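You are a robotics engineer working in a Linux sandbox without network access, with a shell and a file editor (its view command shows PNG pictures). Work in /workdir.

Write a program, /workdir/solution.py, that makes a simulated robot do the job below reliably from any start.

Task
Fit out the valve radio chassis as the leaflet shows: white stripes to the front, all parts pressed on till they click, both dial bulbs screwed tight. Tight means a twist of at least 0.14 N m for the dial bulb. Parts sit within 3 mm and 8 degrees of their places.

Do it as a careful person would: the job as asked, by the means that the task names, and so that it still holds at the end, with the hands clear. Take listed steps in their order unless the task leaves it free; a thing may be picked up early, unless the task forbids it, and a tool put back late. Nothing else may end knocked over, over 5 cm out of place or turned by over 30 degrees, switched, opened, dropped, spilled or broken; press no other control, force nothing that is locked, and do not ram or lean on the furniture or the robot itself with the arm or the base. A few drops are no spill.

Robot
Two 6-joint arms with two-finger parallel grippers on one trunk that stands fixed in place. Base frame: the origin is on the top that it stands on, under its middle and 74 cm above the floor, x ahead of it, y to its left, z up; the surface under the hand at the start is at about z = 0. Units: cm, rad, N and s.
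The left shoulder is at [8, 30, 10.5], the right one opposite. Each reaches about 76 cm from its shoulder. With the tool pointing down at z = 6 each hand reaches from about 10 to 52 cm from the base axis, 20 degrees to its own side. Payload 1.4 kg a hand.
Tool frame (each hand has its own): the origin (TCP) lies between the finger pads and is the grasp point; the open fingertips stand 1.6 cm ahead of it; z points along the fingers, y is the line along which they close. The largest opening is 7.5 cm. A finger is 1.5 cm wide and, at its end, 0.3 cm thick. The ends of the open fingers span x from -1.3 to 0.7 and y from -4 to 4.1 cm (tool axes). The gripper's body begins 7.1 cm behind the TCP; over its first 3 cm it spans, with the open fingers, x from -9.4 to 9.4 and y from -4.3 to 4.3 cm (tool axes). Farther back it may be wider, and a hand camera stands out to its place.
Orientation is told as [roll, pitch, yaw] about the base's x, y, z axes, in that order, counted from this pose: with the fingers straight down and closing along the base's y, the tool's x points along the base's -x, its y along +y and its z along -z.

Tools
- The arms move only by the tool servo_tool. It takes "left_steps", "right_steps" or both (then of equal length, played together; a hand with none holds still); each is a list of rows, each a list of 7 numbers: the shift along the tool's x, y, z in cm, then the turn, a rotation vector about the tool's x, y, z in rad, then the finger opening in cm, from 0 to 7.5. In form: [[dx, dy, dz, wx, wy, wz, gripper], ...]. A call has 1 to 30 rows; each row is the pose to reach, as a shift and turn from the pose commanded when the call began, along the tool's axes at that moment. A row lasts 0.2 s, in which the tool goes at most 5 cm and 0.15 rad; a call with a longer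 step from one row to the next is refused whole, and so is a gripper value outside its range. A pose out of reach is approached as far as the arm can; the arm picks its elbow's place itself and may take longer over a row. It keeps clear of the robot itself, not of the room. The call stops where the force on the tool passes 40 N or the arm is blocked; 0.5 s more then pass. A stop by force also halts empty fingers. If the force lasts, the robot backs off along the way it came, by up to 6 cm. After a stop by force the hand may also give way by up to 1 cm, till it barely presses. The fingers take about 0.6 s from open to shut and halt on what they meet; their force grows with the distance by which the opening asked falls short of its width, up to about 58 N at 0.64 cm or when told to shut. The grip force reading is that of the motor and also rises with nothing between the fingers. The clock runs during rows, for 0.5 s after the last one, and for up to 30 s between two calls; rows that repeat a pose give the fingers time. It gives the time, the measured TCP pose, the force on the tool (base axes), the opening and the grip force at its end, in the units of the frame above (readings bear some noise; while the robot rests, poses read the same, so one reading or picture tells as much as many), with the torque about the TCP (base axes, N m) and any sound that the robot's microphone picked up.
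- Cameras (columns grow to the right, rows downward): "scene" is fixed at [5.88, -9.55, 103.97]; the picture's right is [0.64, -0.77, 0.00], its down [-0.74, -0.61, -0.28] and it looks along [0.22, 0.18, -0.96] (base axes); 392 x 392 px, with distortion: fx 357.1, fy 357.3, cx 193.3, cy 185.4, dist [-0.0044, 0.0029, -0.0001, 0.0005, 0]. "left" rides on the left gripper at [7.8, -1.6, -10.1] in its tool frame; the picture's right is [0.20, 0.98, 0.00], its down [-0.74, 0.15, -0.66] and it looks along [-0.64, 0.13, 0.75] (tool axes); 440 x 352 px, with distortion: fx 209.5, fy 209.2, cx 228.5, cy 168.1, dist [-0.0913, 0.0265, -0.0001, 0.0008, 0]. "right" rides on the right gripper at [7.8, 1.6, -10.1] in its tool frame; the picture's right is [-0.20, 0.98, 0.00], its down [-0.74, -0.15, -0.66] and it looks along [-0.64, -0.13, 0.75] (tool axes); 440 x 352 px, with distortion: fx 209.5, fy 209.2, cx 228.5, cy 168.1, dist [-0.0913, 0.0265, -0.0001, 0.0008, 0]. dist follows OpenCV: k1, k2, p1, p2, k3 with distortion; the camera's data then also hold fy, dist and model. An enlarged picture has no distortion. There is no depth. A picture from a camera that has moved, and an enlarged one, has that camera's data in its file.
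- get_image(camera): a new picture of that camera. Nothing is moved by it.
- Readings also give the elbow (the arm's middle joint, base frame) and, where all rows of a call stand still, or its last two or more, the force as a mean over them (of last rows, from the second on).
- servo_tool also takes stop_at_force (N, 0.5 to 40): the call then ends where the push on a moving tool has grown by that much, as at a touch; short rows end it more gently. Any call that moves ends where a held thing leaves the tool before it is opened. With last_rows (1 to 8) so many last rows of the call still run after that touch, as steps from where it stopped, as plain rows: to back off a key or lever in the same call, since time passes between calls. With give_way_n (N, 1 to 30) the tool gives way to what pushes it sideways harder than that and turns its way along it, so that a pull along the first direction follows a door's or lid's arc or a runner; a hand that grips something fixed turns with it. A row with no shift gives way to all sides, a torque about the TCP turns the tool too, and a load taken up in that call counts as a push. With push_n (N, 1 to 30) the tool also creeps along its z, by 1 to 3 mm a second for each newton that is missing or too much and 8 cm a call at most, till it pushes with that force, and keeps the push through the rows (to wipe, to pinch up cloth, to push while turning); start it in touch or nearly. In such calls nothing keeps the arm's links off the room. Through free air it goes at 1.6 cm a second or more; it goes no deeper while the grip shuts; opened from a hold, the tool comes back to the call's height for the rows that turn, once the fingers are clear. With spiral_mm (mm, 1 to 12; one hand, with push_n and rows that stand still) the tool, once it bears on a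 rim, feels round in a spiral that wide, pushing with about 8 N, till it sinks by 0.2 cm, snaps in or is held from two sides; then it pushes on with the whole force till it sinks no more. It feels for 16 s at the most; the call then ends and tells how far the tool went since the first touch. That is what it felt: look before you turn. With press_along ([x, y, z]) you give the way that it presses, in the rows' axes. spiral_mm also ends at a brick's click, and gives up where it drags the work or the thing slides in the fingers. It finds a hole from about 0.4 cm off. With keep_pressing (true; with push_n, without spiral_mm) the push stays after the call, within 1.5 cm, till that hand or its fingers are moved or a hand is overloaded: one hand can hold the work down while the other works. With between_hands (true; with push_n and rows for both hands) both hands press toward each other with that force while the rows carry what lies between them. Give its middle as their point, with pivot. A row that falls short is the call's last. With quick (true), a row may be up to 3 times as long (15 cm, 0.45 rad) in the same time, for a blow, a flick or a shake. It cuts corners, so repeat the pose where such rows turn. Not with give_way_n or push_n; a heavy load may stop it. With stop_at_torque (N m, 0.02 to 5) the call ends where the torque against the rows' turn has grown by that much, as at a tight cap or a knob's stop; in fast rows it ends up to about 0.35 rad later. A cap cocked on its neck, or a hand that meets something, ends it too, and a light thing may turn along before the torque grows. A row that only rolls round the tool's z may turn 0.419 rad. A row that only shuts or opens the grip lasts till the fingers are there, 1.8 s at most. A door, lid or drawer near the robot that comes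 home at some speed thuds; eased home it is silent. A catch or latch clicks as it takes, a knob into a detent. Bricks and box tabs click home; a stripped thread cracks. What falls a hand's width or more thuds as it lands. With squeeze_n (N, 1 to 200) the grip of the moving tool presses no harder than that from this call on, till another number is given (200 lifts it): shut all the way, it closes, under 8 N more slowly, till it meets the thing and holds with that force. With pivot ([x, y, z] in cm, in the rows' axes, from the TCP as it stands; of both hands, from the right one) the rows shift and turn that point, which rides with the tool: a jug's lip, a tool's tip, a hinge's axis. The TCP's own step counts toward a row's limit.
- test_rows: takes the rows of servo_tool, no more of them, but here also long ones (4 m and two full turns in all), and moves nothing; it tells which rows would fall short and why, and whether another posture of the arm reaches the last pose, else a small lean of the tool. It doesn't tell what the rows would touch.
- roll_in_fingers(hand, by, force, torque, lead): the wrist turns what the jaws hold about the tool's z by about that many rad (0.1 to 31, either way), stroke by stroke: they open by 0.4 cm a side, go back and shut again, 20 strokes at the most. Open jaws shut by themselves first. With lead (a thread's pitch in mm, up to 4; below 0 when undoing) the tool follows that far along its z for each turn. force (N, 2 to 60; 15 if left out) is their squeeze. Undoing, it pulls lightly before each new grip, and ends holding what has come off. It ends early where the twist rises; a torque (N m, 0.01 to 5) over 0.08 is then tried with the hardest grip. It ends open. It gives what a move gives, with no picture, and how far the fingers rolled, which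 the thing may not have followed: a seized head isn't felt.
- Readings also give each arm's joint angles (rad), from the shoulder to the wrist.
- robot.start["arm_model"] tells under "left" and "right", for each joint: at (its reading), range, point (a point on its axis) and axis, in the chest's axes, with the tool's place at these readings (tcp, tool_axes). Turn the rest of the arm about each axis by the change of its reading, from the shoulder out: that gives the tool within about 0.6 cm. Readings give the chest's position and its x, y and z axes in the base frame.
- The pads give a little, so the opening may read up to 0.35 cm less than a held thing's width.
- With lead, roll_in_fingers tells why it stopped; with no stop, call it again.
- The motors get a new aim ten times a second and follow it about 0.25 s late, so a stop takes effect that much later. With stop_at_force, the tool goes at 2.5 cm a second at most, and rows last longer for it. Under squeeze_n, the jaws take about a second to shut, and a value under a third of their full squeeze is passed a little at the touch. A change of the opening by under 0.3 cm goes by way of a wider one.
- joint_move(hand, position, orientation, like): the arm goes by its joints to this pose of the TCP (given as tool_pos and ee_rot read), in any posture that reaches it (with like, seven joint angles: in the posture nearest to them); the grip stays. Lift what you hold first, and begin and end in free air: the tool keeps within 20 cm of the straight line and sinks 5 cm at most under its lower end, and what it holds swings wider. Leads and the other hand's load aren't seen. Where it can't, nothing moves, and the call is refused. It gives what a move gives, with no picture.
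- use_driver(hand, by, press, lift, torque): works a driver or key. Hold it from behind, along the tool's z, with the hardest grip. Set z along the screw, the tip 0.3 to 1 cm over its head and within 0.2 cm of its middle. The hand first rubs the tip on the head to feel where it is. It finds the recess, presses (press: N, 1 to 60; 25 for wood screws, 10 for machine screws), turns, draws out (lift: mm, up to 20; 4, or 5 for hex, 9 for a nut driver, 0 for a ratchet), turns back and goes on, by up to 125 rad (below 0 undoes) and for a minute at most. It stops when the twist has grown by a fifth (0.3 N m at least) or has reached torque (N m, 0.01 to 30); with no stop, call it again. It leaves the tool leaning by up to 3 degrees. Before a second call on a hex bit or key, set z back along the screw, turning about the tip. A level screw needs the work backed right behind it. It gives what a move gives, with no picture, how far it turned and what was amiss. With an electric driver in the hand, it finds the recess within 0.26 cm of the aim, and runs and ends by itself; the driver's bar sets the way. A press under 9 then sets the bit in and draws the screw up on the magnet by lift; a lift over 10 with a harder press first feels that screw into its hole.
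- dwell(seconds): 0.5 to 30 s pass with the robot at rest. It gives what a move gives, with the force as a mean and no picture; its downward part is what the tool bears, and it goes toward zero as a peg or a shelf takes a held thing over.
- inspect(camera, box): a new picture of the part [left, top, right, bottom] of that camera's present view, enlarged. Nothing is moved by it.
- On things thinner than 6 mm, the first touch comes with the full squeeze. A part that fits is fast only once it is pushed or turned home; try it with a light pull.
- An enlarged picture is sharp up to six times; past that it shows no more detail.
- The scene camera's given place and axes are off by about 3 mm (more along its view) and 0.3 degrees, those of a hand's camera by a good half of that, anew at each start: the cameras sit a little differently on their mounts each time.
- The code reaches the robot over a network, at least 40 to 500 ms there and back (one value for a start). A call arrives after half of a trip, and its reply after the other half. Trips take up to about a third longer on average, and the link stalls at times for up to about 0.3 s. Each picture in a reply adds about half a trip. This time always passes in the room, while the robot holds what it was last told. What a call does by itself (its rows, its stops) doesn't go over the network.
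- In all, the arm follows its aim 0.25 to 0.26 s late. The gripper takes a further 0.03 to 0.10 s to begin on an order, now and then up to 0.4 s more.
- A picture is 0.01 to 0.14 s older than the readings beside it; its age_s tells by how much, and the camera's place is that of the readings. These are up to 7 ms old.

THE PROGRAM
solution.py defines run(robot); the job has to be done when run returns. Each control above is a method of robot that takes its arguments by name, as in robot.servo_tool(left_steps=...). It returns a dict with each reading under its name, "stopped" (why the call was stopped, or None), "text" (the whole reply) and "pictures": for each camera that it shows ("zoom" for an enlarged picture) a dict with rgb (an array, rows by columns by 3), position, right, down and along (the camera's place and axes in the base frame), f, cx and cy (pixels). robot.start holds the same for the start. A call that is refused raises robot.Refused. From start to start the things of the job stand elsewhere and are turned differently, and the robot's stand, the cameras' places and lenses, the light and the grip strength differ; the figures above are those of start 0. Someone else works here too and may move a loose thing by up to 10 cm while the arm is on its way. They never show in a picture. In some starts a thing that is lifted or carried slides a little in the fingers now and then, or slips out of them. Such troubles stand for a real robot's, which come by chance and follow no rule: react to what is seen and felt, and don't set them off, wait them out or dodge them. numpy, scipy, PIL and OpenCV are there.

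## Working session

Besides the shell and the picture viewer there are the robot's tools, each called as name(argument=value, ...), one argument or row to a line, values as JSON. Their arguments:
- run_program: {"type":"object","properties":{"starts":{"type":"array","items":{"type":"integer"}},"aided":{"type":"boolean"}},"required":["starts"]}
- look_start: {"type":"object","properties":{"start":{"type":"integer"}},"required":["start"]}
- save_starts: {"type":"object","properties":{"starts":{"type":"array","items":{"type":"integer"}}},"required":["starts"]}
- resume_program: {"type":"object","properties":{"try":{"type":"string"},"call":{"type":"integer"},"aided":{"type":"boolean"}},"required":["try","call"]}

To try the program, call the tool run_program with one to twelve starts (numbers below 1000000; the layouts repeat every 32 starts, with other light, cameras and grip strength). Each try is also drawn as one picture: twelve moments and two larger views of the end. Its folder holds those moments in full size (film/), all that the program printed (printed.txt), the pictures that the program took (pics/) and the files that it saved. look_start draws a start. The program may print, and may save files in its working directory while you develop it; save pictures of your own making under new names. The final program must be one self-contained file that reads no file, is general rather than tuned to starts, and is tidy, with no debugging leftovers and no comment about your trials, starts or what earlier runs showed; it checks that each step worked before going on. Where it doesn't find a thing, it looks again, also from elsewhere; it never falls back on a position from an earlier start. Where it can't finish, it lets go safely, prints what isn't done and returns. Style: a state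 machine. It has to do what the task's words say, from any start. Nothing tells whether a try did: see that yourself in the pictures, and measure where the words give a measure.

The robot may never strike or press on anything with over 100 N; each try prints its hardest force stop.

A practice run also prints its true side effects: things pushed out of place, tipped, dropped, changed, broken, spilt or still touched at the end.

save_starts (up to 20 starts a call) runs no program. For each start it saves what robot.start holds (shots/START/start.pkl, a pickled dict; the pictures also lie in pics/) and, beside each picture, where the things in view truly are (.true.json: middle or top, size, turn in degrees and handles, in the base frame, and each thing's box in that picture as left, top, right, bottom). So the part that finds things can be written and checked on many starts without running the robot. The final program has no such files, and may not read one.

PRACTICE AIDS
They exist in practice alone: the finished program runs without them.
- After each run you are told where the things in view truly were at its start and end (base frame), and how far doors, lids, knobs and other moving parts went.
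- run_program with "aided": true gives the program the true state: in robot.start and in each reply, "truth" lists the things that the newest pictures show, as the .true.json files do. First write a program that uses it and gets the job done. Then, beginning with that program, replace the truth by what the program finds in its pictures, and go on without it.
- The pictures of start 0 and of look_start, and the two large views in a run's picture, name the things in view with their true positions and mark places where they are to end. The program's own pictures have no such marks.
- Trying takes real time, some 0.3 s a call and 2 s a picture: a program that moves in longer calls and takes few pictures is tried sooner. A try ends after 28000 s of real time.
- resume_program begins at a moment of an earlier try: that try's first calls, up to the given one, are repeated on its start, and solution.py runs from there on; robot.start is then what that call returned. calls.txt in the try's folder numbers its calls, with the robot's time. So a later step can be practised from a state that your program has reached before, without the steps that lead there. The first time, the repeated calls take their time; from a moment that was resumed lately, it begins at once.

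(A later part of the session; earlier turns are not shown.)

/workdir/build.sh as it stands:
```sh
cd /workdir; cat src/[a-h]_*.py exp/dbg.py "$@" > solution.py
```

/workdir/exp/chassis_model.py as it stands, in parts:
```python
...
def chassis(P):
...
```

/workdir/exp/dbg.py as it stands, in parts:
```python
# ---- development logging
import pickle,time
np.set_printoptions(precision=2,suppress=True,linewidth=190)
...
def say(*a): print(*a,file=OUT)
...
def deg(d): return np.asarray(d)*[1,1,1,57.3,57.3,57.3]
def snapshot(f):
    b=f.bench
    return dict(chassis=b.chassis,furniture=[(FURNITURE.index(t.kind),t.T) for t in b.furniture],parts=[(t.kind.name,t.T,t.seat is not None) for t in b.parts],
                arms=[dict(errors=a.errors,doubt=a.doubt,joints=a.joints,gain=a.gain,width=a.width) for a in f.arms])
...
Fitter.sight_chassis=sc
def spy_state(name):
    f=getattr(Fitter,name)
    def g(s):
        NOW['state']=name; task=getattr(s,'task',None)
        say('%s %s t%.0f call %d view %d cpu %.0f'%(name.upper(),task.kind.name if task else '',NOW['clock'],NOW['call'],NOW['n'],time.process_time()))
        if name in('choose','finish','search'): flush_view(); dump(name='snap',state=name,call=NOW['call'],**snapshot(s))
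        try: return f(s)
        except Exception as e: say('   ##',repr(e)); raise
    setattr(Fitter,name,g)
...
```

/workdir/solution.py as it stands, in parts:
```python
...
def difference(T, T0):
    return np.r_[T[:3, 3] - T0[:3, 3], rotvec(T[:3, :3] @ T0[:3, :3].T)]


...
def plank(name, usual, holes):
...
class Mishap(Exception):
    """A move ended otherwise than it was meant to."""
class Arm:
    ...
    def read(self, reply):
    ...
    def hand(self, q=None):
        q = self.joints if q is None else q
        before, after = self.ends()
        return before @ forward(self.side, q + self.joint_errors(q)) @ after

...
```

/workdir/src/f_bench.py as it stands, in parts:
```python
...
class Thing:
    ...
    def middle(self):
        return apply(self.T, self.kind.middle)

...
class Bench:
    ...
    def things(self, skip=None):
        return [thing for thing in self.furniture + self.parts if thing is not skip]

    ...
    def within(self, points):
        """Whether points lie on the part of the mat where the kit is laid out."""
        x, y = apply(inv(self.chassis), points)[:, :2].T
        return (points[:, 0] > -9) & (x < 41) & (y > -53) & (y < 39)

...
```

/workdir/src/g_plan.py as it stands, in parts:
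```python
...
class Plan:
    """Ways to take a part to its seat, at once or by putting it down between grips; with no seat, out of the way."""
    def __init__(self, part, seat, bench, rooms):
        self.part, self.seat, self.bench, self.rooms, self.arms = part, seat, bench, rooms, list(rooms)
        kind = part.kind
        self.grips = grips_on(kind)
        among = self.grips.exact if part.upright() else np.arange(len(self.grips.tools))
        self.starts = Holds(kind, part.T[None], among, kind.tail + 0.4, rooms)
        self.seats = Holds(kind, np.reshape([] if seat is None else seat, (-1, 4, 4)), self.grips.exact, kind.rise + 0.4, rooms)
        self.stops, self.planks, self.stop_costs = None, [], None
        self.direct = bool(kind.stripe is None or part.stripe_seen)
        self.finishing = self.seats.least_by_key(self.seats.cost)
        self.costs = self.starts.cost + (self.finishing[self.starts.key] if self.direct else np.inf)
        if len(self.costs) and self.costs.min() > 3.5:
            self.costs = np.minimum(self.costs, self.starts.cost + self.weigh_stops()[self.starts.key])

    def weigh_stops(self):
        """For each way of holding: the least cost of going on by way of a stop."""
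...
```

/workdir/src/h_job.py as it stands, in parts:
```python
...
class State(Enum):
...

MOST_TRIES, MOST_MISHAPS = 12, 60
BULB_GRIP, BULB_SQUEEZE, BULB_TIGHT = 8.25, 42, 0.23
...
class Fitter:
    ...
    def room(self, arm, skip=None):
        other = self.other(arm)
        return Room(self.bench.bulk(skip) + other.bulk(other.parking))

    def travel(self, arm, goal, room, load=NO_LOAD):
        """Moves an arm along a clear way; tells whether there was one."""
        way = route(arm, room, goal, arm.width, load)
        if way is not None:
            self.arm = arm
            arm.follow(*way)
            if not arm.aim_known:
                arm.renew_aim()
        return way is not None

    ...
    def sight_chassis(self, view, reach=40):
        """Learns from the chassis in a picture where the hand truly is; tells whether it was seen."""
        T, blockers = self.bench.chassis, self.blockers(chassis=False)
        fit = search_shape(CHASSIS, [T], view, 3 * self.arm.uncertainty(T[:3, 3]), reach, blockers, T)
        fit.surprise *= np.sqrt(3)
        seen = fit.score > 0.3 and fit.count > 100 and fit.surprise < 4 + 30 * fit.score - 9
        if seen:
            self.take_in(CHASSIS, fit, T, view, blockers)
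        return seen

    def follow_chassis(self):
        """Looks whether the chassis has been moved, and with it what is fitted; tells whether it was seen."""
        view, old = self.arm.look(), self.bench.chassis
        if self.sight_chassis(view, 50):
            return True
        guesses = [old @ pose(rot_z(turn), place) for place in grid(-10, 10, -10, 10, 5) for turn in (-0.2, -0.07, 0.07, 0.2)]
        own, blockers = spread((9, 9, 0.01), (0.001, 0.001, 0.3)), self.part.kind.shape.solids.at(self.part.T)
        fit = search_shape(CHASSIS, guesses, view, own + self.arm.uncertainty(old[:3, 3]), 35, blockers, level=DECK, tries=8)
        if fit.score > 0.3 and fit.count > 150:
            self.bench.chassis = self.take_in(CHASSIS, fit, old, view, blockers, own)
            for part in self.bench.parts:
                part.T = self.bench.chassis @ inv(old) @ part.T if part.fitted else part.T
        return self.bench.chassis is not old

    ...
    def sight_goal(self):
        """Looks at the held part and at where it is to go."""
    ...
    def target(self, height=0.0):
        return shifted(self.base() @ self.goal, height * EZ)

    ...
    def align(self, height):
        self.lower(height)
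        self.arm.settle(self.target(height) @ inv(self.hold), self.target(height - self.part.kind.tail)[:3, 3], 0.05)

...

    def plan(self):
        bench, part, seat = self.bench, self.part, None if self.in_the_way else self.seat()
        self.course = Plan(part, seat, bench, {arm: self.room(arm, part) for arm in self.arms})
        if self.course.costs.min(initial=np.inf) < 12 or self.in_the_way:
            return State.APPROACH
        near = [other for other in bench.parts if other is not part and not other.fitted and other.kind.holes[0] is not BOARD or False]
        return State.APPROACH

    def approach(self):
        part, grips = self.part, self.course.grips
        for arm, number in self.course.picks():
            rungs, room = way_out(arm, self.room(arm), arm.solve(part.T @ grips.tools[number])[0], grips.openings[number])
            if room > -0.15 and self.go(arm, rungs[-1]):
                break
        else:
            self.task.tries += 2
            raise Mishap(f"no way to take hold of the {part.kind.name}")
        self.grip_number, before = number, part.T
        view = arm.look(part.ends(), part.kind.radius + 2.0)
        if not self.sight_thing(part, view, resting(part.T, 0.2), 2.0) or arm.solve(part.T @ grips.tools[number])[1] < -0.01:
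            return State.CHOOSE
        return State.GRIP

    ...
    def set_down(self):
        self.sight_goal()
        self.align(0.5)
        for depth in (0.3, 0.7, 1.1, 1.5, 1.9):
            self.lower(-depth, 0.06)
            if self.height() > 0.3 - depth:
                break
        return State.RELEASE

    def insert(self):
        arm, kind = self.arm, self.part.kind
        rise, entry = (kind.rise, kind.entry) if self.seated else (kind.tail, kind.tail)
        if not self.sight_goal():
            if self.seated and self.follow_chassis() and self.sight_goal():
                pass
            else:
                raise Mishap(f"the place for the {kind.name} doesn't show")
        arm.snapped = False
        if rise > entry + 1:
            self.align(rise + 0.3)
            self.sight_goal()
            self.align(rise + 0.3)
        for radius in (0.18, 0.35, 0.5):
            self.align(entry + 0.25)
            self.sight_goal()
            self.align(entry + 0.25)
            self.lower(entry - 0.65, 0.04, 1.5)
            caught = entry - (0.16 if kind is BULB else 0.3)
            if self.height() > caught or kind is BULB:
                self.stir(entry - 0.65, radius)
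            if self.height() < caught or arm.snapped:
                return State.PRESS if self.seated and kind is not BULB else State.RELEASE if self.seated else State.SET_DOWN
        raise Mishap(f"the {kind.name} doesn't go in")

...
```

```bash
cd /workdir && python - <<'E'
import re
p='src/h_job.py'; s=open(p).read()
def rep(a,b):
    global s
    assert s.count(a)==1,(s.count(a),a); s=s.replace(a,b)
rep("fit.surprise < 4 + 30 * fit.score - 9","fit.surprise < 30 * fit.score - 5")
i=s.index("    def plan(self):"); j=s.index("    def approach(self):")
s=s[:i]+'''    def plan(self):
        part, seat, parts = self.part, None if self.in_the_way else self.seat(), self.bench.parts
        self.course = self.plan_for(part, seat)
        if self.course.cost > AWKWARD and not self.in_the_way:
            gaps = {other: np.linalg.norm(other.middle() - [part.middle(), seat[:3, 3]], axis=1).min() for other in parts}
            near = [other for other in sorted(parts, key=gaps.get) if other is not part and not other.fitted and gaps[other] < 14]
            for other in near[:3]:
                parts.remove(other)
                eased = self.plan_for(part, seat).cost < self.course.cost - 4
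                parts.append(other)
                if eased and self.plan_for(other, None).cost < AWKWARD:
                    self.part, self.in_the_way = other, True
                    return State.INSPECT
        return State.APPROACH

'''+s[j:]
rep("MOST_TRIES, MOST_MISHAPS = 12, 60","MOST_TRIES, MOST_MISHAPS, AWKWARD = 12, 60, 12")
rep('''    def travel(self, arm, goal''','''    def plan_for(self, part, seat):
        return Plan(part, seat, self.bench, {arm: self.room(arm, part) for arm in self.arms})

    def travel(self, arm, goal''')
rep('''        if not self.sight_goal():
            if self.seated and self.follow_chassis() and self.sight_goal():
                pass
            else:
                raise Mishap(f"the place for the {kind.name} doesn't show")
''','''        if not self.sight_goal() and not (self.seated and self.follow_chassis() and self.sight_goal()):
            raise Mishap(f"the place for the {kind.name} doesn't show")
''')
rep('''        self.sight_goal()
        self.align(0.5)
        for depth''','''        if not self.plank:
            self.sight_goal()
            self.align(0.5)
        for depth''')
open(p,'w').write(s)
p='src/g_plan.py'; s=open(p).read()
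rep('''self.starts.cost + self.weigh_stops()[self.starts.key])
''','''self.starts.cost + self.weigh_stops()[self.starts.key])
        self.cost = self.costs.min(initial=np.inf)
''')
open(p,'w').write(s)
p='src/f_bench.py'; s=open(p).read()
rep("(y < 39)","(y < 42)")
open(p,'w').write(s)
p='exp/dbg.py'; s=open(p).read()
rep("t.seat is not None","t.fitted")
rep("def spy_state(name):",'''def tilt(T): return np.degrees([np.arctan2(T[1,0],T[0,0]),np.arccos(np.clip(T[2,2],-1,1))])
def wrap(cls,name,after):
    f=getattr(cls,name)
    def g(s,*a,**k):
        r=f(s,*a,**k); after(s,r,*a,**k); return r
    setattr(cls,name,g)
def off(s):
    d=deg(difference(s.arm.hand()@s.hold,s.target())); return 'off %s F %s w %.2f'%(d,s.arm.force,s.arm.width)
wrap(Fitter,'lower',lambda s,r,*a,**k: say('    lower',np.array(a),off(s)) if len(a)>1 else 0)
wrap(Fitter,'align',lambda s,r,*a: say('    align',np.array(a),off(s)))
wrap(Fitter,'stir',lambda s,r,*a: say('    stir',np.array(a),off(s)))
wrap(Fitter,'sight_load',lambda s,r,v: (say('    load',deg(difference(s.hold,s.first_hold))),NOW['view'] and NOW['view'][1]['fits'].append((s.part.kind.name,s.arm.hand()@s.hold))))
wrap(Fitter,'sight_thing',lambda s,r,t,*a: (say('    thing',t.kind.name,r,t.T[:3,3],tilt(t.T)),NOW['view'] and NOW['view'][1]['fits'].append((t.kind.name,t.T))))
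wrap(Fitter,'sight_chassis',lambda s,r,*a: NOW['view'] and NOW['view'][1]['fits'].append(('chassis',s.bench.chassis)))
wrap(Fitter,'follow_chassis',lambda s,r: say('    follow chassis',r,s.bench.chassis[:3,3]))
wrap(Fitter,'sits',lambda s,r,v,w: (say('    sits',r),NOW['view'] and NOW['view'][1]['fits'].append((s.part.kind.name,s.part.T))))
wrap(Fitter,'plan_for',lambda s,r,part,seat: say('    plan',part.kind.name,'cost %.2f'%r.cost,'stops' if r.stops else 'direct',len(r.starts.cost),len(r.seats.cost)))
wrap(Fitter,'approach',lambda s,r: say('    pick',s.arm.side,s.grip_number,'of',len(s.course.grips.exact),'z',(s.part.T@s.course.grips.tools[s.grip_number])[:3,2]))
wrap(Fitter,'carry',lambda s,r: say('    goal',s.seated,s.plank and s.plank.kind.name,s.target()[:3,3],tilt(s.target()),'q',s.arm.joints))
wrap(Fitter,'come_down',lambda s,r,q,o: say('    down',deg(difference(s.arm.hand(),s.arm.hand(q))),s.arm.force))
wrap(Fitter,'press',lambda s,r: say('    pressed',s.arm.snapped,off(s)))
wrap(Fitter,'check',lambda s,r: say('    DONE' if s.task.done else '    FAILED',s.task.kind.name))
wrap(Fitter,'survey',lambda s,r: [say('    found',t.kind.name,t.T[:3,3],tilt(t.T)) for t in s.bench.things()])
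wrap(Arm,'grip',lambda s,r,*a: say('    grip',a,s.width))
wrap(Arm,'glide',lambda s,r,path,speed,push=0,*a,**k: say('    twist %.2f'%s.twist,'z %.2f'%s.hand()[2,3]) if NOW['state']=='screw' and push else 0)
_fit_shape=fit_shape
def fit_shape(shape,*a,**k):
    r=_fit_shape(shape,*a,**k); who=sys._getframe(1).f_code.co_name
    if who in('sight_load','sits'): say('      %s %.2f n%d s%.1f'%(who,r.score,r.count,r.surprise),deg(difference(r.T,a[0])))
    return r
_search_shape=search_shape
def search_shape(shape,*a,**k):
    r=_search_shape(shape,*a,**k); who=sys._getframe(1).f_code.co_name
    if who!='sight_chassis' or r.score<.33 or r.surprise>2.3: say('      search %s %.2f n%d s%.1f'%(who,r.score,r.count,r.surprise),'view',NOW['n'])
    return r
_stripe_turn=stripe_turn
def stripe_turn(*a):
    r=_stripe_turn(*a); say('    stripe',r,'view',NOW['n']); return r
def spy_state(name):''')
rep("import pickle,time","import pickle,time,sys")
open(p,'w').write(s)
E
sh build.sh && python -c "import ast;ast.parse(open('solution.py').read())" && timeout 200 python exp/fake.py 0 | tail -5; tail -5 tmp/fake/out.txt; tail -40 dev.py
```

```text
      chassis not seen, view 247
      search sight_chassis 0.09 n239 s2.6 view 248
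      chassis not seen, view 248
      search sight_chassis 0.06 n329 s2.9 view 249
      chassis not seen, view 249
            Ai=np.linalg.inv(A); H+=C-B.T@Ai@B; g+=c-B.T@Ai@b; keep.append((Ai,B,b)); sc.append(s/tot); G['score']=s/tot; G['info']=A-St
        x=np.linalg.solve(H,g)
        for k,d in zip(free,x): P[k]+=d
        L=L+x[len(free):]
        for G,(Ai,B,b) in zip(groups,keep): G['T']=nudged(G['T'],Ai@(b-B@x))
    sd=np.sqrt(np.diag(np.linalg.inv(H)))
    print('score %.3f'%np.mean(sc),' '.join(f'{k}={P[k]:.3f}({s*100:.1f})' for k,s in zip(free,sd)),L)
    return P
def load_views(run):
    out=[]
    for d in pickle.load(open(run+'/log.pkl','rb')):
        if 'rgb' not in d: continue
        v=View(dict(rgb=d['rgb'],f=d['focal'][0],fy=d['focal'][1],cx=d['centre'][0]+.5,cy=d['centre'][1]+.5,dist=d['dist']),d['camera'],Solids(d['blockers']))
        v.name=d['name']; v.info=d; v.joints=d.get('joints'); out.append(v)
    return out
def ortho(v,T,x0,x1,y0,y1,z,s=20):
    "picture of the plane z of frame T; up is +x, left is +y"
    X,Y=np.meshgrid(np.arange(x1,x0,-1/s),np.arange(y1,y0,-1/s),indexing='ij'); px,d=v.project(apply(T,np.stack([X,Y,z+0*X],-1).reshape(-1,3)))
    px[d<1]=-9; px=px.reshape(X.shape+(2,)).astype(np.float32)
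    im=cv2.remap(v.rgb[:,:,::-1],px[...,0],px[...,1],cv2.INTER_CUBIC)
    for x in range(int(np.ceil(x0/5))*5,int(x1),5): r=min(int((x1-x)*s),len(im)-1); im[r,::4]=(0,255,255); cv2.putText(im,str(x),(0,r),0,.45,(0,255,255),1)
    for y in range(int(np.ceil(y0/5))*5,int(y1),5): c=min(int((y1-y)*s),im.shape[1]-1); im[::4,c]=(0,255,255); cv2.putText(im,str(y),(c,12),0,.45,(0,255,255),1)
    return im
def stream(run):
    f=open(run+'/log.pk','rb')
    while True:
        try: yield pickle.load(f)
        except Exception: return
def toview(d):
    v=View(dict(rgb=cv2.imdecode(d['png'],1),f=d['focal'][0],fy=d['focal'][1],cx=d['centre'][0]+.5,cy=d['centre'][1]+.5,dist=d['dist']),d['camera'],Solids(d['blockers']))
    v.gain=d['gain']; v.info=d; v.name=d['name']; return v
def load_src(names='c_models d_arm e_paths f_bench g_plan'):
    for f in names.split():
        if os.path.exists(f'/workdir/src/{f}.py'): exec(compile(open(f'/workdir/src/{f}.py').read(),f,'exec'),globals())
def start_truth(n,views=()):
    out=[]
    for things in [json.load(open(f))['things'] for f in glob.glob(f'/workdir/shots/{n%32}/pics/*.true.json')]+[v.info.get('truth') or [] for v in views]:
        for t in things:
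            if not any(np.allclose(t['centre'],u['centre'],atol=.3) for u in out): out.append(t)
    return out
```

```bash
cd /workdir && cat >> exp/dbg.py <<'E'
MOST_MISHAPS=8
E
sh build.sh
```

```text
(no output)
```

run_program(
  starts=[0,5],
  aided=true,
)

```text
start 0: the program ran to its end; ended at 1218 s after 617 calls; force stops 1, the hardest at 40 N; side effects: none; picture: runs/017_start0/film.png
truly, at the start (base frame, cm): valve radio chassis middle [30.0, 12.0, 4.4], turned -90.0 degrees; red valve middle [23.1, 33.4, 5.8], turned -113.0 degrees; gold valve middle [29.3, 40.6, 5.8], turned -103.0 degrees; clear glass valve middle [29.5, 33.6, 6.2], turned -58.0 degrees; black valve middle [35.7, 40.9, 6.0], turned -118.0 degrees; green coil middle [13.4, -0.5, 3.1], turned 108.0 degrees; yellow coil middle [63.5, -18.5, 3.1], turned -135.0 degrees; purple coil middle [45.8, 9.6, 3.1], turned -21.0 degrees; screening can middle [42.1, 41.1, 5.6], turned -88.0 degrees; screening can middle [16.8, 33.1, 5.6], turned -88.0 degrees; blue capacitor middle [50.8, 26.0, 1.5], turned 169.0 degrees; blue capacitor middle [44.0, 22.4, 1.5], turned 146.0 degrees; dial bulb middle [28.4, -10.0, 2.7], turned -90.0 degrees; dial bulb middle [28.4, -17.0, 2.7], turned -90.0 degrees; brown fluted knob middle [24.3, -12.2, 3.0], turned -74.0 degrees; brown fluted knob middle [20.5, -18.8, 3.0], turned 106.0 degrees
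truly, at the end (base frame, cm): valve radio chassis middle [30.0, 12.0, 4.4], turned -90.0 degrees; red valve middle [22.9, 40.4, 5.8], turned -68.0 degrees; red valve middle [23.1, 33.4, 5.8], turned -113.0 degrees; gold valve middle [29.3, 40.6, 5.8], turned -103.0 degrees; clear glass valve middle [29.5, 33.6, 6.2], turned -58.0 degrees; black valve middle [35.7, 40.9, 6.0], turned -118.0 degrees; green coil middle [14.5, -5.5, 1.6], turned 14.0 degrees; yellow coil middle [63.5, -18.5, 3.1], turned -135.0 degrees; purple coil middle [45.8, 9.6, 3.1], turned -21.0 degrees; screening can middle [42.1, 41.1, 5.6], turned -88.0 degrees; screening can middle [16.5, 40.1, 5.6], turned -88.0 degrees; screening can middle [16.8, 33.1, 5.6], turned -88.0 degrees; blue capacitor middle [50.8, 26.0, 1.5], turned 169.0 degrees; blue capacitor middle [44.0, 22.4, 1.5], turned 146.0 degrees; dial bulb middle [22.7, 21.6, 6.5], turned 48.0 degrees; dial bulb middle [22.7, 2.4, 6.5], turned -149.0 degrees
grip: the hand met something on its way down
approach: no way to take hold of the orange block
grip: the hand met something on its way down
grip: the hand met something on its way down
inspect: stopped in row 8 (right hand): the force on the tool passed its limit at 40 N (the readings are from after the stop); the commanded pose is now the measured one
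grip: the hand met something on its way down
inspect: stopped in row 8 (right hand): the arm was blocked (forearm on something outside); the commanded pose is now the measured one
grip: the hand met something on its way down
Not done: the orange block at (-7.3, 14.0) on the chassis.
Not done: the cream block at (-7.3, -14.0) on the chassis.
Not done: the capacitor at (7.2, 1.0) on the chassis.
Not done: the capacitor at (7.2, 7.2) on the chassis.
Not done: the purple coil at (0.4, -8.4) on the chassis.
Not done: the yellow coil at (0.4, 2.8) on the chassis.
Not done: the green coil at (0.4, 14.0) on the chassis.
Not done: the black valve at (7.2, -5.6) on the chassis.
Not done: the clear valve at (7.2, 13.5) on the chassis.
Not done: the screening can at (0.4, -8.4) on the chassis.
Not done: the screening can at (0.4, 2.8) on the chassis.
Not done: the screening can at (0.4, 14.0) on the chassis.
Not done: the gold valve at (0.4, -14.0) on the chassis.
Not done: the red valve at (0.4, -2.8) on the chassis.
Not done: the red valve at (0.4, 8.4) on the chassis.

start 5: the program ran to its end; ended at 1684 s after 697 calls; force stops 1, the hardest at 40 N; side effects: tee pile was pushed out of place; picture: runs/017_start5/film.png
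truly, at the start (base frame, cm): valve radio chassis middle [30.0, 12.0, 4.4], turned -90.0 degrees; red valve middle [27.0, 40.7, 5.8], turned -71.0 degrees; red valve middle [26.9, 33.7, 5.8], turned -116.0 degrees; gold valve middle [33.4, 40.7, 5.8], turned -106.0 degrees; clear glass valve middle [33.3, 33.7, 6.2], turned -61.0 degrees; black valve middle [39.8, 40.6, 6.0], turned -121.0 degrees; green coil middle [45.1, -3.3, 3.1], turned 108.0 degrees; yellow coil middle [61.1, -17.1, 3.1], turned 55.0 degrees; purple coil middle [47.4, 5.5, 3.1], turned 80.0 degrees; screening can middle [46.2, 40.5, 5.6], turned -91.0 degrees; screening can middle [20.6, 40.8, 5.6], turned -91.0 degrees; screening can middle [20.5, 33.8, 5.6], turned -91.0 degrees; blue capacitor middle [55.0, 37.6, 1.5], turned -141.0 degrees; blue capacitor middle [46.8, 13.8, 1.5], turned -123.0 degrees; dial bulb middle [26.4, -11.6, 2.7], turned -85.0 degrees; dial bulb middle [27.0, -18.6, 2.7], turned -85.0 degrees
truly, at the end (base frame, cm): valve radio chassis middle [39.1, 26.1, 5.9], turned -55.0 degrees; red valve middle [22.4, 46.5, 5.8], turned -38.0 degrees; gold valve middle [27.6, 50.1, 5.8], turned -70.0 degrees; clear glass valve middle [31.5, 44.1, 6.2], turned -28.0 degrees; black valve middle [32.5, 53.9, 6.0], turned -85.0 degrees; green coil middle [50.6, -0.8, 1.6], turned 113.0 degrees; yellow coil middle [61.1, -17.1, 3.1], turned 55.0 degrees; purple coil middle [51.1, 10.4, 1.6], turned -177.0 degrees; screening can middle [38.5, 57.1, 5.6], turned -57.0 degrees; screening can middle [17.0, 43.1, 5.6], turned -57.0 degrees; dial bulb middle [27.5, 29.8, 7.0], turned -134.0 degrees; dial bulb middle [38.4, 14.1, 8.3], turned -25.0 degrees; brown fluted knob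 middle [11.1, 10.8, 1.3], turned 26.0 degrees; brown fluted knob middle [20.7, -19.2, 3.0], turned -85.0 degrees; black fluted knob middle [32.1, -11.4, 3.0], turned -118.0 degrees; fuse plug middle [8.6, 11.3, 0.8], turned -107.0 degrees
inspect: stopped in row 10 (left hand): the arm was blocked (forearm on something outside); the commanded pose is now the measured one
grip: the fingers don't have the brown knob as they should
grip: the fingers don't have the brown knob as they should
grip: the fingers don't have the brown knob as they should
carry: stopped in row 8 (left hand): the force on the tool passed its limit at 40 N (the readings are from after the stop); the commanded pose is now the measured one
grip: the fingers don't have the brown knob as they should
grip: the fingers don't have the brown knob as they should
grip: the fingers don't have the brown knob as they should
finish: stopped in row 13 (left hand): the held thing left the tool; the commanded pose is now the measured one
Not done: the brown knob at (-7.3, 4.9) on the chassis.
Not done: the brown knob at (-7.3, -4.9) on the chassis.
Not done: the black knob at (-7.3, 0) on the chassis.
Not done: the orange block at (-7.3, 14.0) on the chassis.
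Not done: the cream block at (-7.3, -14.0) on the chassis.
Not done: the capacitor at (7.2, 1.0) on the chassis.
Not done: the capacitor at (7.2, 7.2) on the chassis.
Not done: the purple coil at (0.4, -8.4) on the chassis.
Not done: the yellow coil at (0.4, 2.8) on the chassis.
Not done: the green coil at (0.4, 14.0) on the chassis.
Not done: the black valve at (7.2, -5.6) on the chassis.
Not done: the clear valve at (7.2, 13.5) on the chassis.
Not done: the screening can at (0.4, -8.4) on the chassis.
Not done: the screening can at (0.4, 2.8) on the chassis.
Not done: the screening can at (0.4, 14.0) on the chassis.
Not done: the gold valve at (0.4, -14.0) on the chassis.
Not done: the red valve at (0.4, -2.8) on the chassis.
Not done: the red valve at (0.4, 8.4) on the chassis.
```

```bash
cd /workdir; grep -v '^      learn\|^      search' runs/017_start0/out.txt | cut -c1-170 | head -230
```

```text
FIND_CHASSIS  t0 call 0 view 0 cpu 1
CALIBRATE  t11 call 5 view 0 cpu 5
SURVEY  t53 call 18 view 6 cpu 8
      chassis not seen, view 7
      chassis not seen, view 13
      chassis not seen, view 14
      chassis not seen, view 15
      chassis not seen, view 18
      chassis not seen, view 19
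    found leaflet [53.35 12.28  0.  ] [0.15 0.01]
    found leaflet [ 53.32 -49.81   0.  ] [0.94 0.03]
    found board [ 34.61 -14.22  -0.  ] [-0.09  0.  ]
    found rack [29.35 36.66 -0.  ] [2.14 0.02]
    found tray [ 28.13 -31.1    0.  ] [0.74 0.02]
    found speaker basket [ 44.04 -31.21   0.  ] [-0.9  0. ]
    found red valve [22.79 32.83  1.98] [3.75 0.1 ]
    found red valve [22.61 39.78  1.98] [-2.96  0.34]
    found gold valve [29.05 40.09  2.  ] [-1.99  0.23]
    found black valve [35.42 40.33  1.97] [3.89 0.22]
    found screening can [41.79 40.66  2.04] [1.82 0.07]
    found screening can [16.11 39.52  2.09] [0.17 0.59]
    found screening can [16.47 32.52  2.05] [1.12 0.19]
    found clear valve [29.33 33.01  2.03] [1.69 0.11]
    found dial bulb [ 28.06 -10.72   2.  ] [-0.08  0.03]
    found dial bulb [ 28.06 -17.54   2.  ] [0.01 0.03]
    found capacitor [50.07 22.81  1.48] [-72.94  90.14]
    found yellow coil [ 63.27 -19.34   1.54] [0.5  0.03]
    found capacitor [41.88 19.8   1.48] [-128.95   90.68]
    found purple coil [45.55  9.03  1.5 ] [0.06 0.16]
    found green coil [13.14 -1.17  1.51] [-0.08  0.09]
    found brown knob [ 23.86 -12.77   1.99] [-0.4   0.08]
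    found black knob [ 40.77 -17.58   1.97] [-1.37  0.09]
    found brown knob [ 20.07 -19.41   1.98] [-4.93  0.03]
    found cream block [10.2 -8.6  0.7] [101.91  90.62]
    found orange block [ 27.03 -23.01   0.69] [-104.77   90.51]
SEARCH  t145 call 50 view 19 cpu 33
CHOOSE  t145 call 50 view 19 cpu 33
INSPECT dial bulb t145 call 50 view 19 cpu 33
    thing dial bulb True [ 28.02 -10.57   2.07] [-0.68  2.22]
PLAN dial bulb t168 call 53 view 21 cpu 34
    plan dial bulb cost 0.58 direct 566 514
APPROACH dial bulb t168 call 53 view 21 cpu 34
    thing dial bulb True [ 28.08 -10.66   2.18] [-2.19  0.53]
    pick left 37 of 1656 z [-0.01  0.01 -1.  ]
GRIP dial bulb t181 call 57 view 22 cpu 34
    down [ 0.02  0.02 -0.05  0.02 -0.13  0.  ] [-2.   2.5 -1.1]
    grip (0.0,) 1.34
CARRY dial bulb t194 call 67 view 22 cpu 34
    goal True None [22.39 21.02  6.  ] [135.03   0.  ] q [-0.47 -0.15  2.04  1.26 -0.01  0.02]
INSERT dial bulb t199 call 68 view 22 cpu 35
      sight_load 0.45 n93 s1.0 [ 0.04  0.12 -0.05 -0.01 -0.63 -0.02]
    load [ 0.03  0.13  0.05 -0.32 -0.55  0.02]
    align [0.97] off [-0.05 -0.01  0.86  0.21  0.29  0.3 ] F [-0.8  0.5  0.4] w 1.34
      sight_load 0.44 n103 s1.1 [-0.16 -0.01  0.01  0.2   1.55  0.08]
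    load [ 0.17  0.04  0.04  0.28  0.9  -0.06]
    align [0.97] off [-0.02  0.03  1.    0.05 -0.18  0.2 ] F [-0.3  0.1  0.1] w 1.34
    lower [0.07 0.04 1.5 ] off [-0.05 -0.02  0.35 -0.1   0.19  0.01] F [ 0.7 -0.9  8.1] w 1.34
    stir [0.07 0.18] off [-0.07 -0.09  0.37 -0.19 -0.06 -0.26] F [0.8 0.6 5.2] w 1.34
RELEASE dial bulb t219 call 80 view 24 cpu 35
    grip (2.24,) 2.23
    grip (7.5,) 7.49
SCREW dial bulb t226 call 84 view 24 cpu 35
      sits 0.68 n139 s0.7 [ 0.   -0.01 -0.01 -0.97  0.35 -0.05]
    sits True
    down [-0.    0.02  0.    0.1   0.44 -0.25] [-1.4 -0.3  1.5]
    grip (0.0, 42) 1.38
    twist 0.07 z 8.09
    twist 0.08 z 8.07
    twist 0.03 z 8.08
    twist 0.06 z 8.07
    grip (2.6,) 2.59
    grip (0.0, 42) 1.37
    twist 0.04 z 8.23
    twist 0.02 z 8.20
    twist 0.06 z 8.21
    twist 0.03 z 8.19
    grip (2.6,) 2.56
    grip (0.0, 42) 1.34
    twist 0.00 z 8.21
    twist 0.06 z 8.19
    twist 0.07 z 8.19
    twist 0.02 z 8.16
    grip (2.6,) 2.58
    grip (0.0, 42) 1.34
    twist 0.07 z 8.18
    twist 0.02 z 8.16
    twist 0.02 z 8.15
    twist 0.02 z 8.14
    grip (2.6,) 2.56
    grip (0.0, 42) 1.36
    twist 0.05 z 8.17
    twist 0.07 z 8.13
    twist 0.09 z 8.12
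    twist 0.07 z 8.09
    grip (2.6,) 2.56
    grip (0.0, 42) 1.33
    twist 0.03 z 8.24
    twist 0.04 z 8.21
    twist 0.05 z 8.21
    twist 0.10 z 8.21
    grip (2.6,) 2.56
    grip (0.0, 42) 1.37
    twist 0.06 z 8.18
    twist 0.23 z 8.18
    twist 0.28 z 8.20
    twist 0.31 z 8.20
    grip (2.6,) 2.56
    grip (7.5,) 7.47
CHECK dial bulb t396 call 166 view 25 cpu 37
      sits 0.77 n138 s1.2 [ 0.01  0.04  0.07  1.51 -0.01  0.06]
    sits True
    DONE dial bulb
CHOOSE dial bulb t396 call 167 view 26 cpu 37
INSPECT dial bulb t396 call 167 view 26 cpu 37
    thing dial bulb True [ 27.91 -17.7    2.32] [-1.23  1.41]
PLAN dial bulb t402 call 170 view 28 cpu 39
    plan dial bulb cost 0.36 direct 588 882
APPROACH dial bulb t402 call 170 view 28 cpu 39
    thing dial bulb True [ 27.82 -17.65   2.23] [-2.92  2.19]
    pick right 2 of 1656 z [-0.03 -0.02 -1.  ]
GRIP dial bulb t413 call 173 view 29 cpu 40
    down [-0.03  0.02  0.03 -0.02 -0.03  0.04] [ 0.6 -0.9  1. ]
    grip (0.0,) 1.34
CARRY dial bulb t425 call 181 view 29 cpu 40
    goal True None [22.4   1.82  6.  ] [-59.97   0.  ] q [0.93 0.39 1.44 1.37 0.01 1.43]
INSERT dial bulb t428 call 182 view 29 cpu 40
      sight_load 0.48 n95 s0.5 [-0.05 -0.06  0.   -0.06  0.16  0.03]
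    load [ 0.01 -0.07 -0.    0.13  0.11 -0.03]
    align [0.97] off [ 0.07  0.03  0.85 -0.06  0.02 -0.06] F [-1.7 -2.8 -1.5] w 1.34
      sight_load 0.46 n102 s0.6 [-0.01  0.02  0.03  0.28  0.46 -0.05]
    load [ 0.03 -0.06 -0.04  0.12  0.65  0.02]
    align [0.97] off [ 0.02 -0.09  0.86 -0.26  0.06 -0.01] F [-0.1 -0.4  0.1] w 1.34
    lower [0.07 0.04 1.5 ] off [-0.   -0.01  0.79  0.58 -0.55  0.05] F [1.7 1.4 5.8] w 1.34
    stir [0.07 0.18] off [ 0.17  0.04  0.76  0.67 -0.75 -0.07] F [-1.3 -1.6  3.7] w 1.34
    align [0.97] off [ 0.06  0.01  0.95 -0.19 -0.1   0.02] F [ 0.1  0.  -0.9] w 1.34
      sight_load 0.43 n100 s0.5 [ 0.01  0.01 -0.    0.05 -0.08 -0.02]
    load [ 0.03 -0.05 -0.03  0.04  0.6   0.04]
    align [0.97] off [-0.11 -0.01  0.89 -0.05  0.34 -0.19] F [-0.3 -0.8 -0.5] w 1.34
    lower [0.07 0.04 1.5 ] off [-0.05  0.14  0.45  0.42  0.21 -0.15] F [1.  1.3 4.8] w 1.36
    stir [0.07 0.35] off [ 0.05  0.11  0.47  0.52 -0.43 -0.26] F [ 0.7 -1.9  5.3] w 1.36
RELEASE dial bulb t469 call 209 view 32 cpu 41
    grip (2.24,) 2.24
    grip (7.5,) 7.47
SCREW dial bulb t476 call 213 view 32 cpu 42
      sits 0.62 n140 s0.7 [ 0.01 -0.   -0.07 -0.57 -0.82  0.03]
    sits True
    down [-0.07  0.01 -0.05 -0.    0.    0.07] [-1.4 -2.1 -0.5]
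    grip (0.0, 42) 1.36
    twist 0.06 z 8.18
    twist 0.05 z 8.17
    twist 0.04 z 8.17
    twist 0.01 z 8.13
    grip (2.6,) 2.59
    grip (0.0, 42) 1.35
    twist 0.07 z 8.31
    twist 0.01 z 8.32
    twist 0.06 z 8.30
    twist 0.02 z 8.26
    grip (2.6,) 2.58
    grip (0.0, 42) 1.36
    twist 0.03 z 8.41
    twist 0.02 z 8.42
    twist 0.06 z 8.39
    twist 0.06 z 8.36
    grip (2.6,) 2.64
    grip (0.0, 42) 1.37
    twist 0.04 z 8.26
    twist 0.03 z 8.27
    twist 0.03 z 8.23
    twist 0.01 z 8.20
    grip (2.6,) 2.56
    grip (0.0, 42) 1.38
    twist 0.05 z 8.22
    twist 0.06 z 8.18
    twist 0.11 z 8.17
    twist 0.05 z 8.15
    grip (2.6,) 2.57
    grip (0.0, 42) 1.37
    twist 0.06 z 8.31
    twist 0.09 z 8.28
    twist 0.04 z 8.29
    twist 0.02 z 8.22
    grip (2.6,) 2.55
    grip (0.0, 42) 1.35
    twist 0.07 z 8.25
    twist 0.15 z 8.26
    twist 0.27 z 8.24
    twist 0.25 z 8.25
    grip (2.6,) 2.56
    grip (7.5,) 7.48
CHECK dial bulb t645 call 292 view 33 cpu 43
      sits 0.62 n137 s0.7 [-0.    0.01  0.05  0.46  0.93  0.03]
    sits True
    DONE dial bulb
CHOOSE dial bulb t645 call 293 view 34 cpu 43
INSPECT brown knob t645 call 293 view 34 cpu 43
      chassis not seen, view 35
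    thing brown knob True [ 24.19 -12.7    1.95] [-7.21  0.36]
PLAN brown knob t650 call 296 view 36 cpu 44
    plan brown knob cost 0.57 direct 461 367
APPROACH brown knob t650 call 296 view 36 cpu 44
    thing brown knob True [ 24.06 -12.82   1.97] [-8.18  0.52]
    pick left 37 of 1104 z [ 0.01  0.   -1.  ]
GRIP brown knob t664 call 300 view 37 cpu 45
    down [-0.01  0.    0.07 -0.06 -0.01 -0.26] [ 0.9 -1.5  0.2]
    grip (0.0,) 2.44
CARRY brown knob t674 call 307 view 37 cpu 45
    goal True None [22.4  16.32  5.15] [120.03   0.  ] q [-0.69 -0.05  1.99  1.2  -0.02  0.07]
INSERT brown knob t679 call 308 view 37 cpu 45
      sight_load 0.30 n197 s1.0 [ 0.12  0.03 -0.08 -0.02 -0.23  0.1 ]
    load [-0.06  0.11  0.09 -0.15 -0.18 -0.1 ]
    align [0.95] off [-0.01 -0.04  0.94 -0.1   0.05  0.23] F [ 1.  -0.7  0.6] w 2.44
      sight_load 0.36 n201 s1.5 [ 0.06 -0.   -0.06 -0.29 -0.17  0.05]
    load [-0.1   0.15  0.14 -0.07 -0.5  -0.16]
    align [0.95] off [ 0.03 -0.04  1.01 -0.13  0.11  0.21] F [-0.6  0.7 -1.3] w 2.44
    lower [0.05 0.04 1.5 ] off [ 0.03 -0.07 -0.04 -0.11 -0.06 -0.08] F [0.  0.4 0.7] w 2.44
PRESS brown knob t690 call 317 view 39 cpu 46
      ! 692.7 ['heard: snap']
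    pressed True off [ 0.08 -0.1  -0.61  0.04  0.17  0.02] F [ 0.33 -0.27  4.55] w 2.44
RELEASE brown knob t693 call 319 view 39 cpu 46
    grip (3.34,) 3.36
    grip (7.5,) 7.47
CHECK brown knob t699 call 323 view 39 cpu 46
      sits 0.30 n300 s1.2 [-0.   -0.   -0.35 -0.41 -0.04  0.13]
    sits True
    DONE brown knob
CHOOSE brown knob t699 call 324 view 40 cpu 46
INSPECT brown knob t699 call 324 view 40 cpu 46
    thing brown knob True [ 20.22 -19.52   2.05] [-4.57  0.31]
PLAN brown knob t703 call 327 view 42 cpu 47
```

View /workdir/runs/017_start5/film.png

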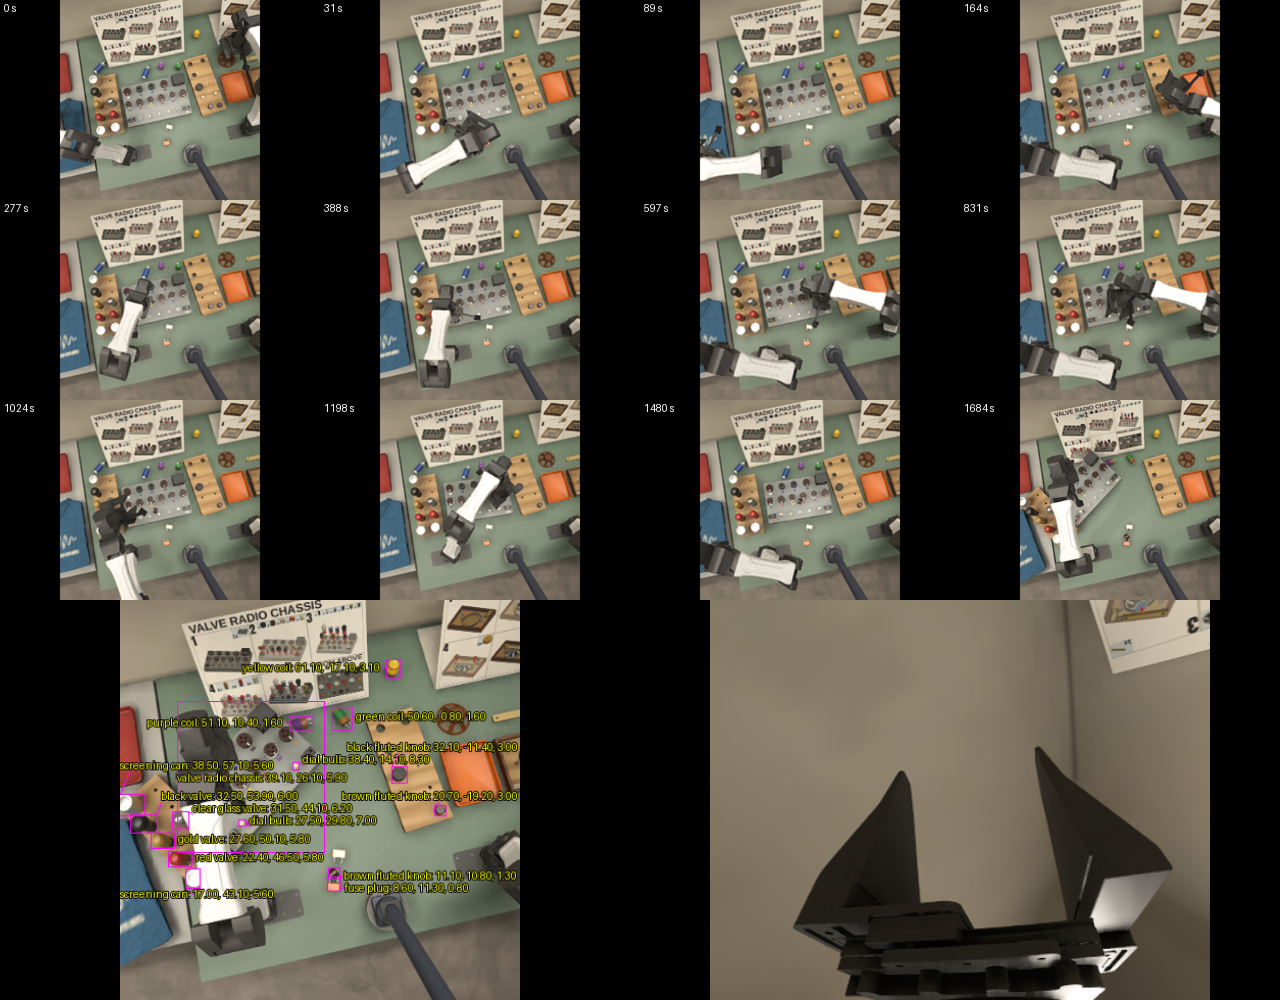

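```bash
cd /workdir && grep -v '^      learn\|twist\|^    grip (2.6\|(0.0, 42)' runs/017_start0/out.txt | cut -c1-170 | awk '/PLAN brown knob t703/{f=1} f' | head -150
```

```text
PLAN brown knob t703 call 327 view 42 cpu 47
    plan brown knob cost 0.64 direct 393 465
APPROACH brown knob t703 call 327 view 42 cpu 47
      search sight_thing 0.28 n300 s1.0 view 43
    thing brown knob True [ 20.25 -19.39   1.98] [-5.99  0.74]
    pick right 26 of 1104 z [ 0.01  0.   -1.  ]
GRIP brown knob t714 call 330 view 43 cpu 48
    down [-0.05 -0.03 -0.18 -0.13  0.31  0.27] [ 0.9  0.8 -0.1]
    grip (0.0,) 2.47
CARRY brown knob t726 call 340 view 43 cpu 48
    goal True None [22.4   6.52  5.15] [135.03   0.  ] q [ 1.22  0.52  1.28  1.4   0.02 -1.68]
INSERT brown knob t732 call 341 view 43 cpu 48
      sight_load 0.40 n201 s1.4 [-0.02  0.16 -0.14  0.18  0.06 -0.1 ]
    load [-0.06 -0.14  0.14  0.15 -0.1   0.1 ]
    align [0.95] off [ 0.02  0.02  0.85 -0.02 -0.03  0.01] F [ 0.3 -2.3 -1.6] w 2.47
      sight_load 0.30 n201 s0.7 [ 0.07 -0.07  0.1   0.04 -0.11  0.08]
    load [ 0.03 -0.1   0.05  0.22 -0.01  0.02]
    align [0.95] off [ 0.01  0.04  0.97  0.08 -0.14  0.33] F [-0.7 -0.5 -0.8] w 2.47
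    lower [0.05 0.04 1.5 ] off [-0.01 -0.03 -0.06 -0.28 -0.03  0.26] F [ 0.4 -0.6  0.9] w 2.47
PRESS brown knob t743 call 350 view 45 cpu 49
      ! 745.9 ['heard: snap']
    pressed True off [-0.02 -0.07 -0.5  -0.32  0.03  0.24] F [0.38 0.15 6.55] w 2.47
RELEASE brown knob t746 call 352 view 45 cpu 49
    grip (3.37,) 3.39
    grip (7.5,) 7.5
CHECK brown knob t753 call 356 view 45 cpu 49
      sits 0.33 n300 s1.2 [ 0.01  0.   -0.36 -0.05  0.08 -0.14]
    sits True
    DONE brown knob
CHOOSE brown knob t753 call 357 view 46 cpu 49
INSPECT black knob t753 call 357 view 46 cpu 49
      search sight_chassis 0.00 n0 s0.0 view 47
      chassis not seen, view 47
      search locate 0.32 n300 s0.6 view 48
      search locate 0.47 n227 s1.2 view 48
      search sight_thing 0.46 n222 s0.2 view 48
    thing black knob True [ 40.26 -18.06   3.01] [-158.85   91.7 ]
PLAN black knob t759 call 360 view 48 cpu 50
    plan black knob cost 4.14 stops 448 404
APPROACH black knob t759 call 360 view 48 cpu 52
      search sight_thing 0.31 n222 s0.9 view 49
    thing black knob True [ 40.35 -17.95   3.04] [-159.41   91.75]
    pick right 456 of 1104 z [-0.03 -0.01 -1.  ]
GRIP black knob t765 call 362 view 49 cpu 52
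    down [ 0.02  0.04  0.1   0.36 -0.3  -0.03] [1.7 0.5 1.2]
    grip (0.0,) 3.65
CARRY black knob t775 call 369 view 49 cpu 53
      no route right [ 0.35  0.75  1.13  1.39  0.01 -0.08] [ 2.07 -0.15  2.29  1.06  0.01 -0.84]
    goal False None [9.7  4.21 1.88] [90. 90.] q [ 1.43  0.52  1.46  1.21  0.   -0.17]
SET_DOWN black knob t781 call 370 view 49 cpu 54
      sight_load 0.30 n137 s0.6 [ 0.03 -0.06 -0.05 -0.22 -0.13  0.07]
    load [ 0.06 -0.03  0.05  0.13  0.22 -0.07]
    align [0.5] off [-0.   -0.05  0.32 -0.1   0.13  0.29] F [ 0.3 -0.2  0.9] w 3.65
    lower [-0.3   0.06] off [ 0.05  0.04 -0.22  0.3  -0.14  0.12] F [ 0.6 -0.1  1. ] w 3.65
    lower [-0.7   0.06] off [ 0.03 -0.   -0.57  0.31 -0.15  0.19] F [-0.2 -0.3  0.2] w 3.65
    lower [-1.1   0.06] off [ 0.03 -0.   -1.09  0.07 -0.07  0.06] F [-0.6 -0.4 -0.2] w 3.65
    lower [-1.5   0.06] off [ 0.01  0.   -1.13  0.1  -0.08  0.08] F [1.1 1.9 4.7] w 3.65
RELEASE black knob t795 call 380 view 50 cpu 55
    grip (4.55,) 4.57
    grip (7.5,) 7.5
CHOOSE black knob t801 call 384 view 50 cpu 55
INSPECT black knob t801 call 384 view 50 cpu 55
      search locate 0.26 n283 s0.4 view 52
      search locate 0.55 n300 s0.3 view 52
      search sight_thing 0.54 n300 s0.0 view 52
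    thing black knob True [ 9.84  5.   -0.12] [0.68 3.33]
PLAN black knob t803 call 387 view 52 cpu 56
    plan black knob cost 0.72 direct 137 403
APPROACH black knob t803 call 387 view 52 cpu 56
      search sight_thing 0.38 n300 s1.3 view 53
    thing black knob True [ 9.76  4.78 -0.1 ] [0.16 3.85]
    pick left 44 of 1104 z [ 0.02 -0.06 -1.  ]
GRIP black knob t816 call 390 view 53 cpu 57
    down [-0.01  0.09 -0.13  0.19  0.03  0.05] [-0.4  0.8  0. ]
    grip (0.0,) 3.65
CARRY black knob t846 call 411 view 53 cpu 57
    goal True None [22.4  11.42  5.15] [-14.97   0.  ] q [-0.89  0.04  1.89  1.19 -0.01  0.37]
INSERT black knob t849 call 412 view 53 cpu 57
      sight_load 0.31 n237 s0.4 [ 0.05  0.04  0.01 -0.01 -0.16  0.14]
    load [ 0.02  0.06 -0.01 -0.15 -0.05 -0.14]
    align [0.95] off [-0.1   0.02  0.77  0.14  0.38  0.01] F [ 0.4 -0.6 -0.3] w 3.67
      chassis not seen, view 55
      sight_load 0.29 n227 s0.8 [ 0.05  0.   -0.05  0.1  -0.03  0.  ]
      search sight_load 0.42 n247 s0.6 view 55
    load [0. 0. 0. 0. 0. 0.]
    align [0.95] off [ 0.02 -0.07  0.94  0.04  0.08 -0.02] F [-0.8  0.4  0.1] w 3.67
    lower [0.05 0.04 1.5 ] off [ 0.04 -0.04  0.25 -0.17 -0.04  0.14] F [ 1.1 -1.3  4.5] w 3.67
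PRESS black knob t865 call 425 view 55 cpu 58
    pressed False off [ 0.01 -0.32 -0.83 -0.25  0.23 -0.15] F [ 0.22 -0.44 19.96] w 3.67
RELEASE black knob t873 call 431 view 55 cpu 58
    grip (4.55,) 4.54
    grip (7.5,) 7.46
CHECK black knob t880 call 435 view 55 cpu 58
      sits 0.29 n300 s1.0 [ 0.    0.   -0.31  0.23  0.03  0.18]
    sits True
    FAILED black knob
CHOOSE black knob t880 call 436 view 56 cpu 58
INSPECT black knob t880 call 436 view 56 cpu 58
      search locate 0.33 n281 s0.2 view 58
      search locate 0.38 n283 s0.8 view 58
      search sight_thing 0.41 n283 s0.5 view 58
    thing black knob True [22.37 11.27  4.98] [-10.34   8.92]
PLAN black knob t884 call 439 view 58 cpu 59
    plan black knob cost 0.31 direct 325 402
APPROACH black knob t884 call 439 view 58 cpu 60
      search sight_thing 0.30 n300 s1.1 view 59
    thing black knob True [22.5  11.27  4.83] [-11.57   9.04]
    pick left 19 of 1104 z [ 0.01 -0.16 -0.99]
GRIP black knob t888 call 441 view 59 cpu 60
    down [ 0.02 -0.    0.    0.16  0.23  0.07] [ 0.3 -0.5  1.8]
    grip (0.0,) 3.66
CARRY black knob t897 call 447 view 59 cpu 60
    goal True None [22.4  11.42  5.15] [0.03 0.  ] q [-0.89  0.05  1.92  1.17  0.    0.38]
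INSERT black knob t900 call 448 view 59 cpu 60
      sight_load 0.25 n237 s0.7 [ 0.06  0.01 -0.03  0.73 -0.02 -0.19]
      search sight_load 0.43 n219 s1.5 view 60
    load [0. 0. 0. 0. 0. 0.]
    align [0.95] off [-0.01 -0.03  0.93 -0.21 -0.02 -0.13] F [ 1.1 -0.3  0.3] w 3.66
      sight_load 0.38 n219 s0.1 [-0.    0.   -0.    0.05  0.1   0.  ]
    load [ 0.   -0.    0.    0.08  0.07 -0.02]
    align [0.95] off [ 0.01  0.05  0.9   0.13 -0.1   0.13] F [-0.4 -0.1 -0.5] w 3.66
    lower [0.05 0.04 1.5 ] off [-0.02 -0.1  -0.19 -0.12  0.04  0.08] F [ 1.1 -0.5  0.5] w 3.66
PRESS black knob t917 call 461 view 61 cpu 61
      ! 920.1 ['heard: snap']
    pressed True off [-0.07 -0.08 -0.5   0.08  0.22 -0.06] F [ 1.6  -2.59  5.76] w 3.66
RELEASE black knob t920 call 463 view 61 cpu 61
    grip (4.5600000000000005,) 4.55
    grip (7.5,) 7.45
CHECK black knob t927 call 467 view 61 cpu 61
      sits 0.30 n300 s1.6 [ 0.    0.   -0.34  1.64  1.06  0.  ]
    sits True
    DONE black knob
CHOOSE black knob t927 call 468 view 62 cpu 61
INSPECT orange block t927 call 468 view 62 cpu 61
      search sight_chassis 0.00 n0 s0.0 view 63
      chassis not seen, view 63
      search locate 0.72 n136 s0.3 view 64
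      search sight_thing 0.72 n136 s0.1 view 64
    thing orange block True [ 27.24 -21.27   0.67] [63.52 90.21]
PLAN orange block t931 call 471 view 64 cpu 62
    plan orange block cost 9.57 stops 76 137
APPROACH orange block t931 call 471 view 64 cpu 65
      search sight_thing 0.63 n151 s0.5 view 65
    thing orange block True [ 27.33 -21.26   0.69] [-20.11  89.94]
    pick right 300 of 736 z [ 0. -0. -1.]
GRIP orange block t945 call 474 view 65 cpu 65
    down [-0.03  0.02 -0.05 -0.14  0.24  0.05] [ 0.5 -0.9  2. ]
    grip (0.0,) 3.08
CARRY orange block t955 call 481 view 65 cpu 65
    goal False None [  0.63 -14.84   0.72] [165.  90.] q [ 2.02 -0.31  2.38  1.12  0.03 -0.88]
```

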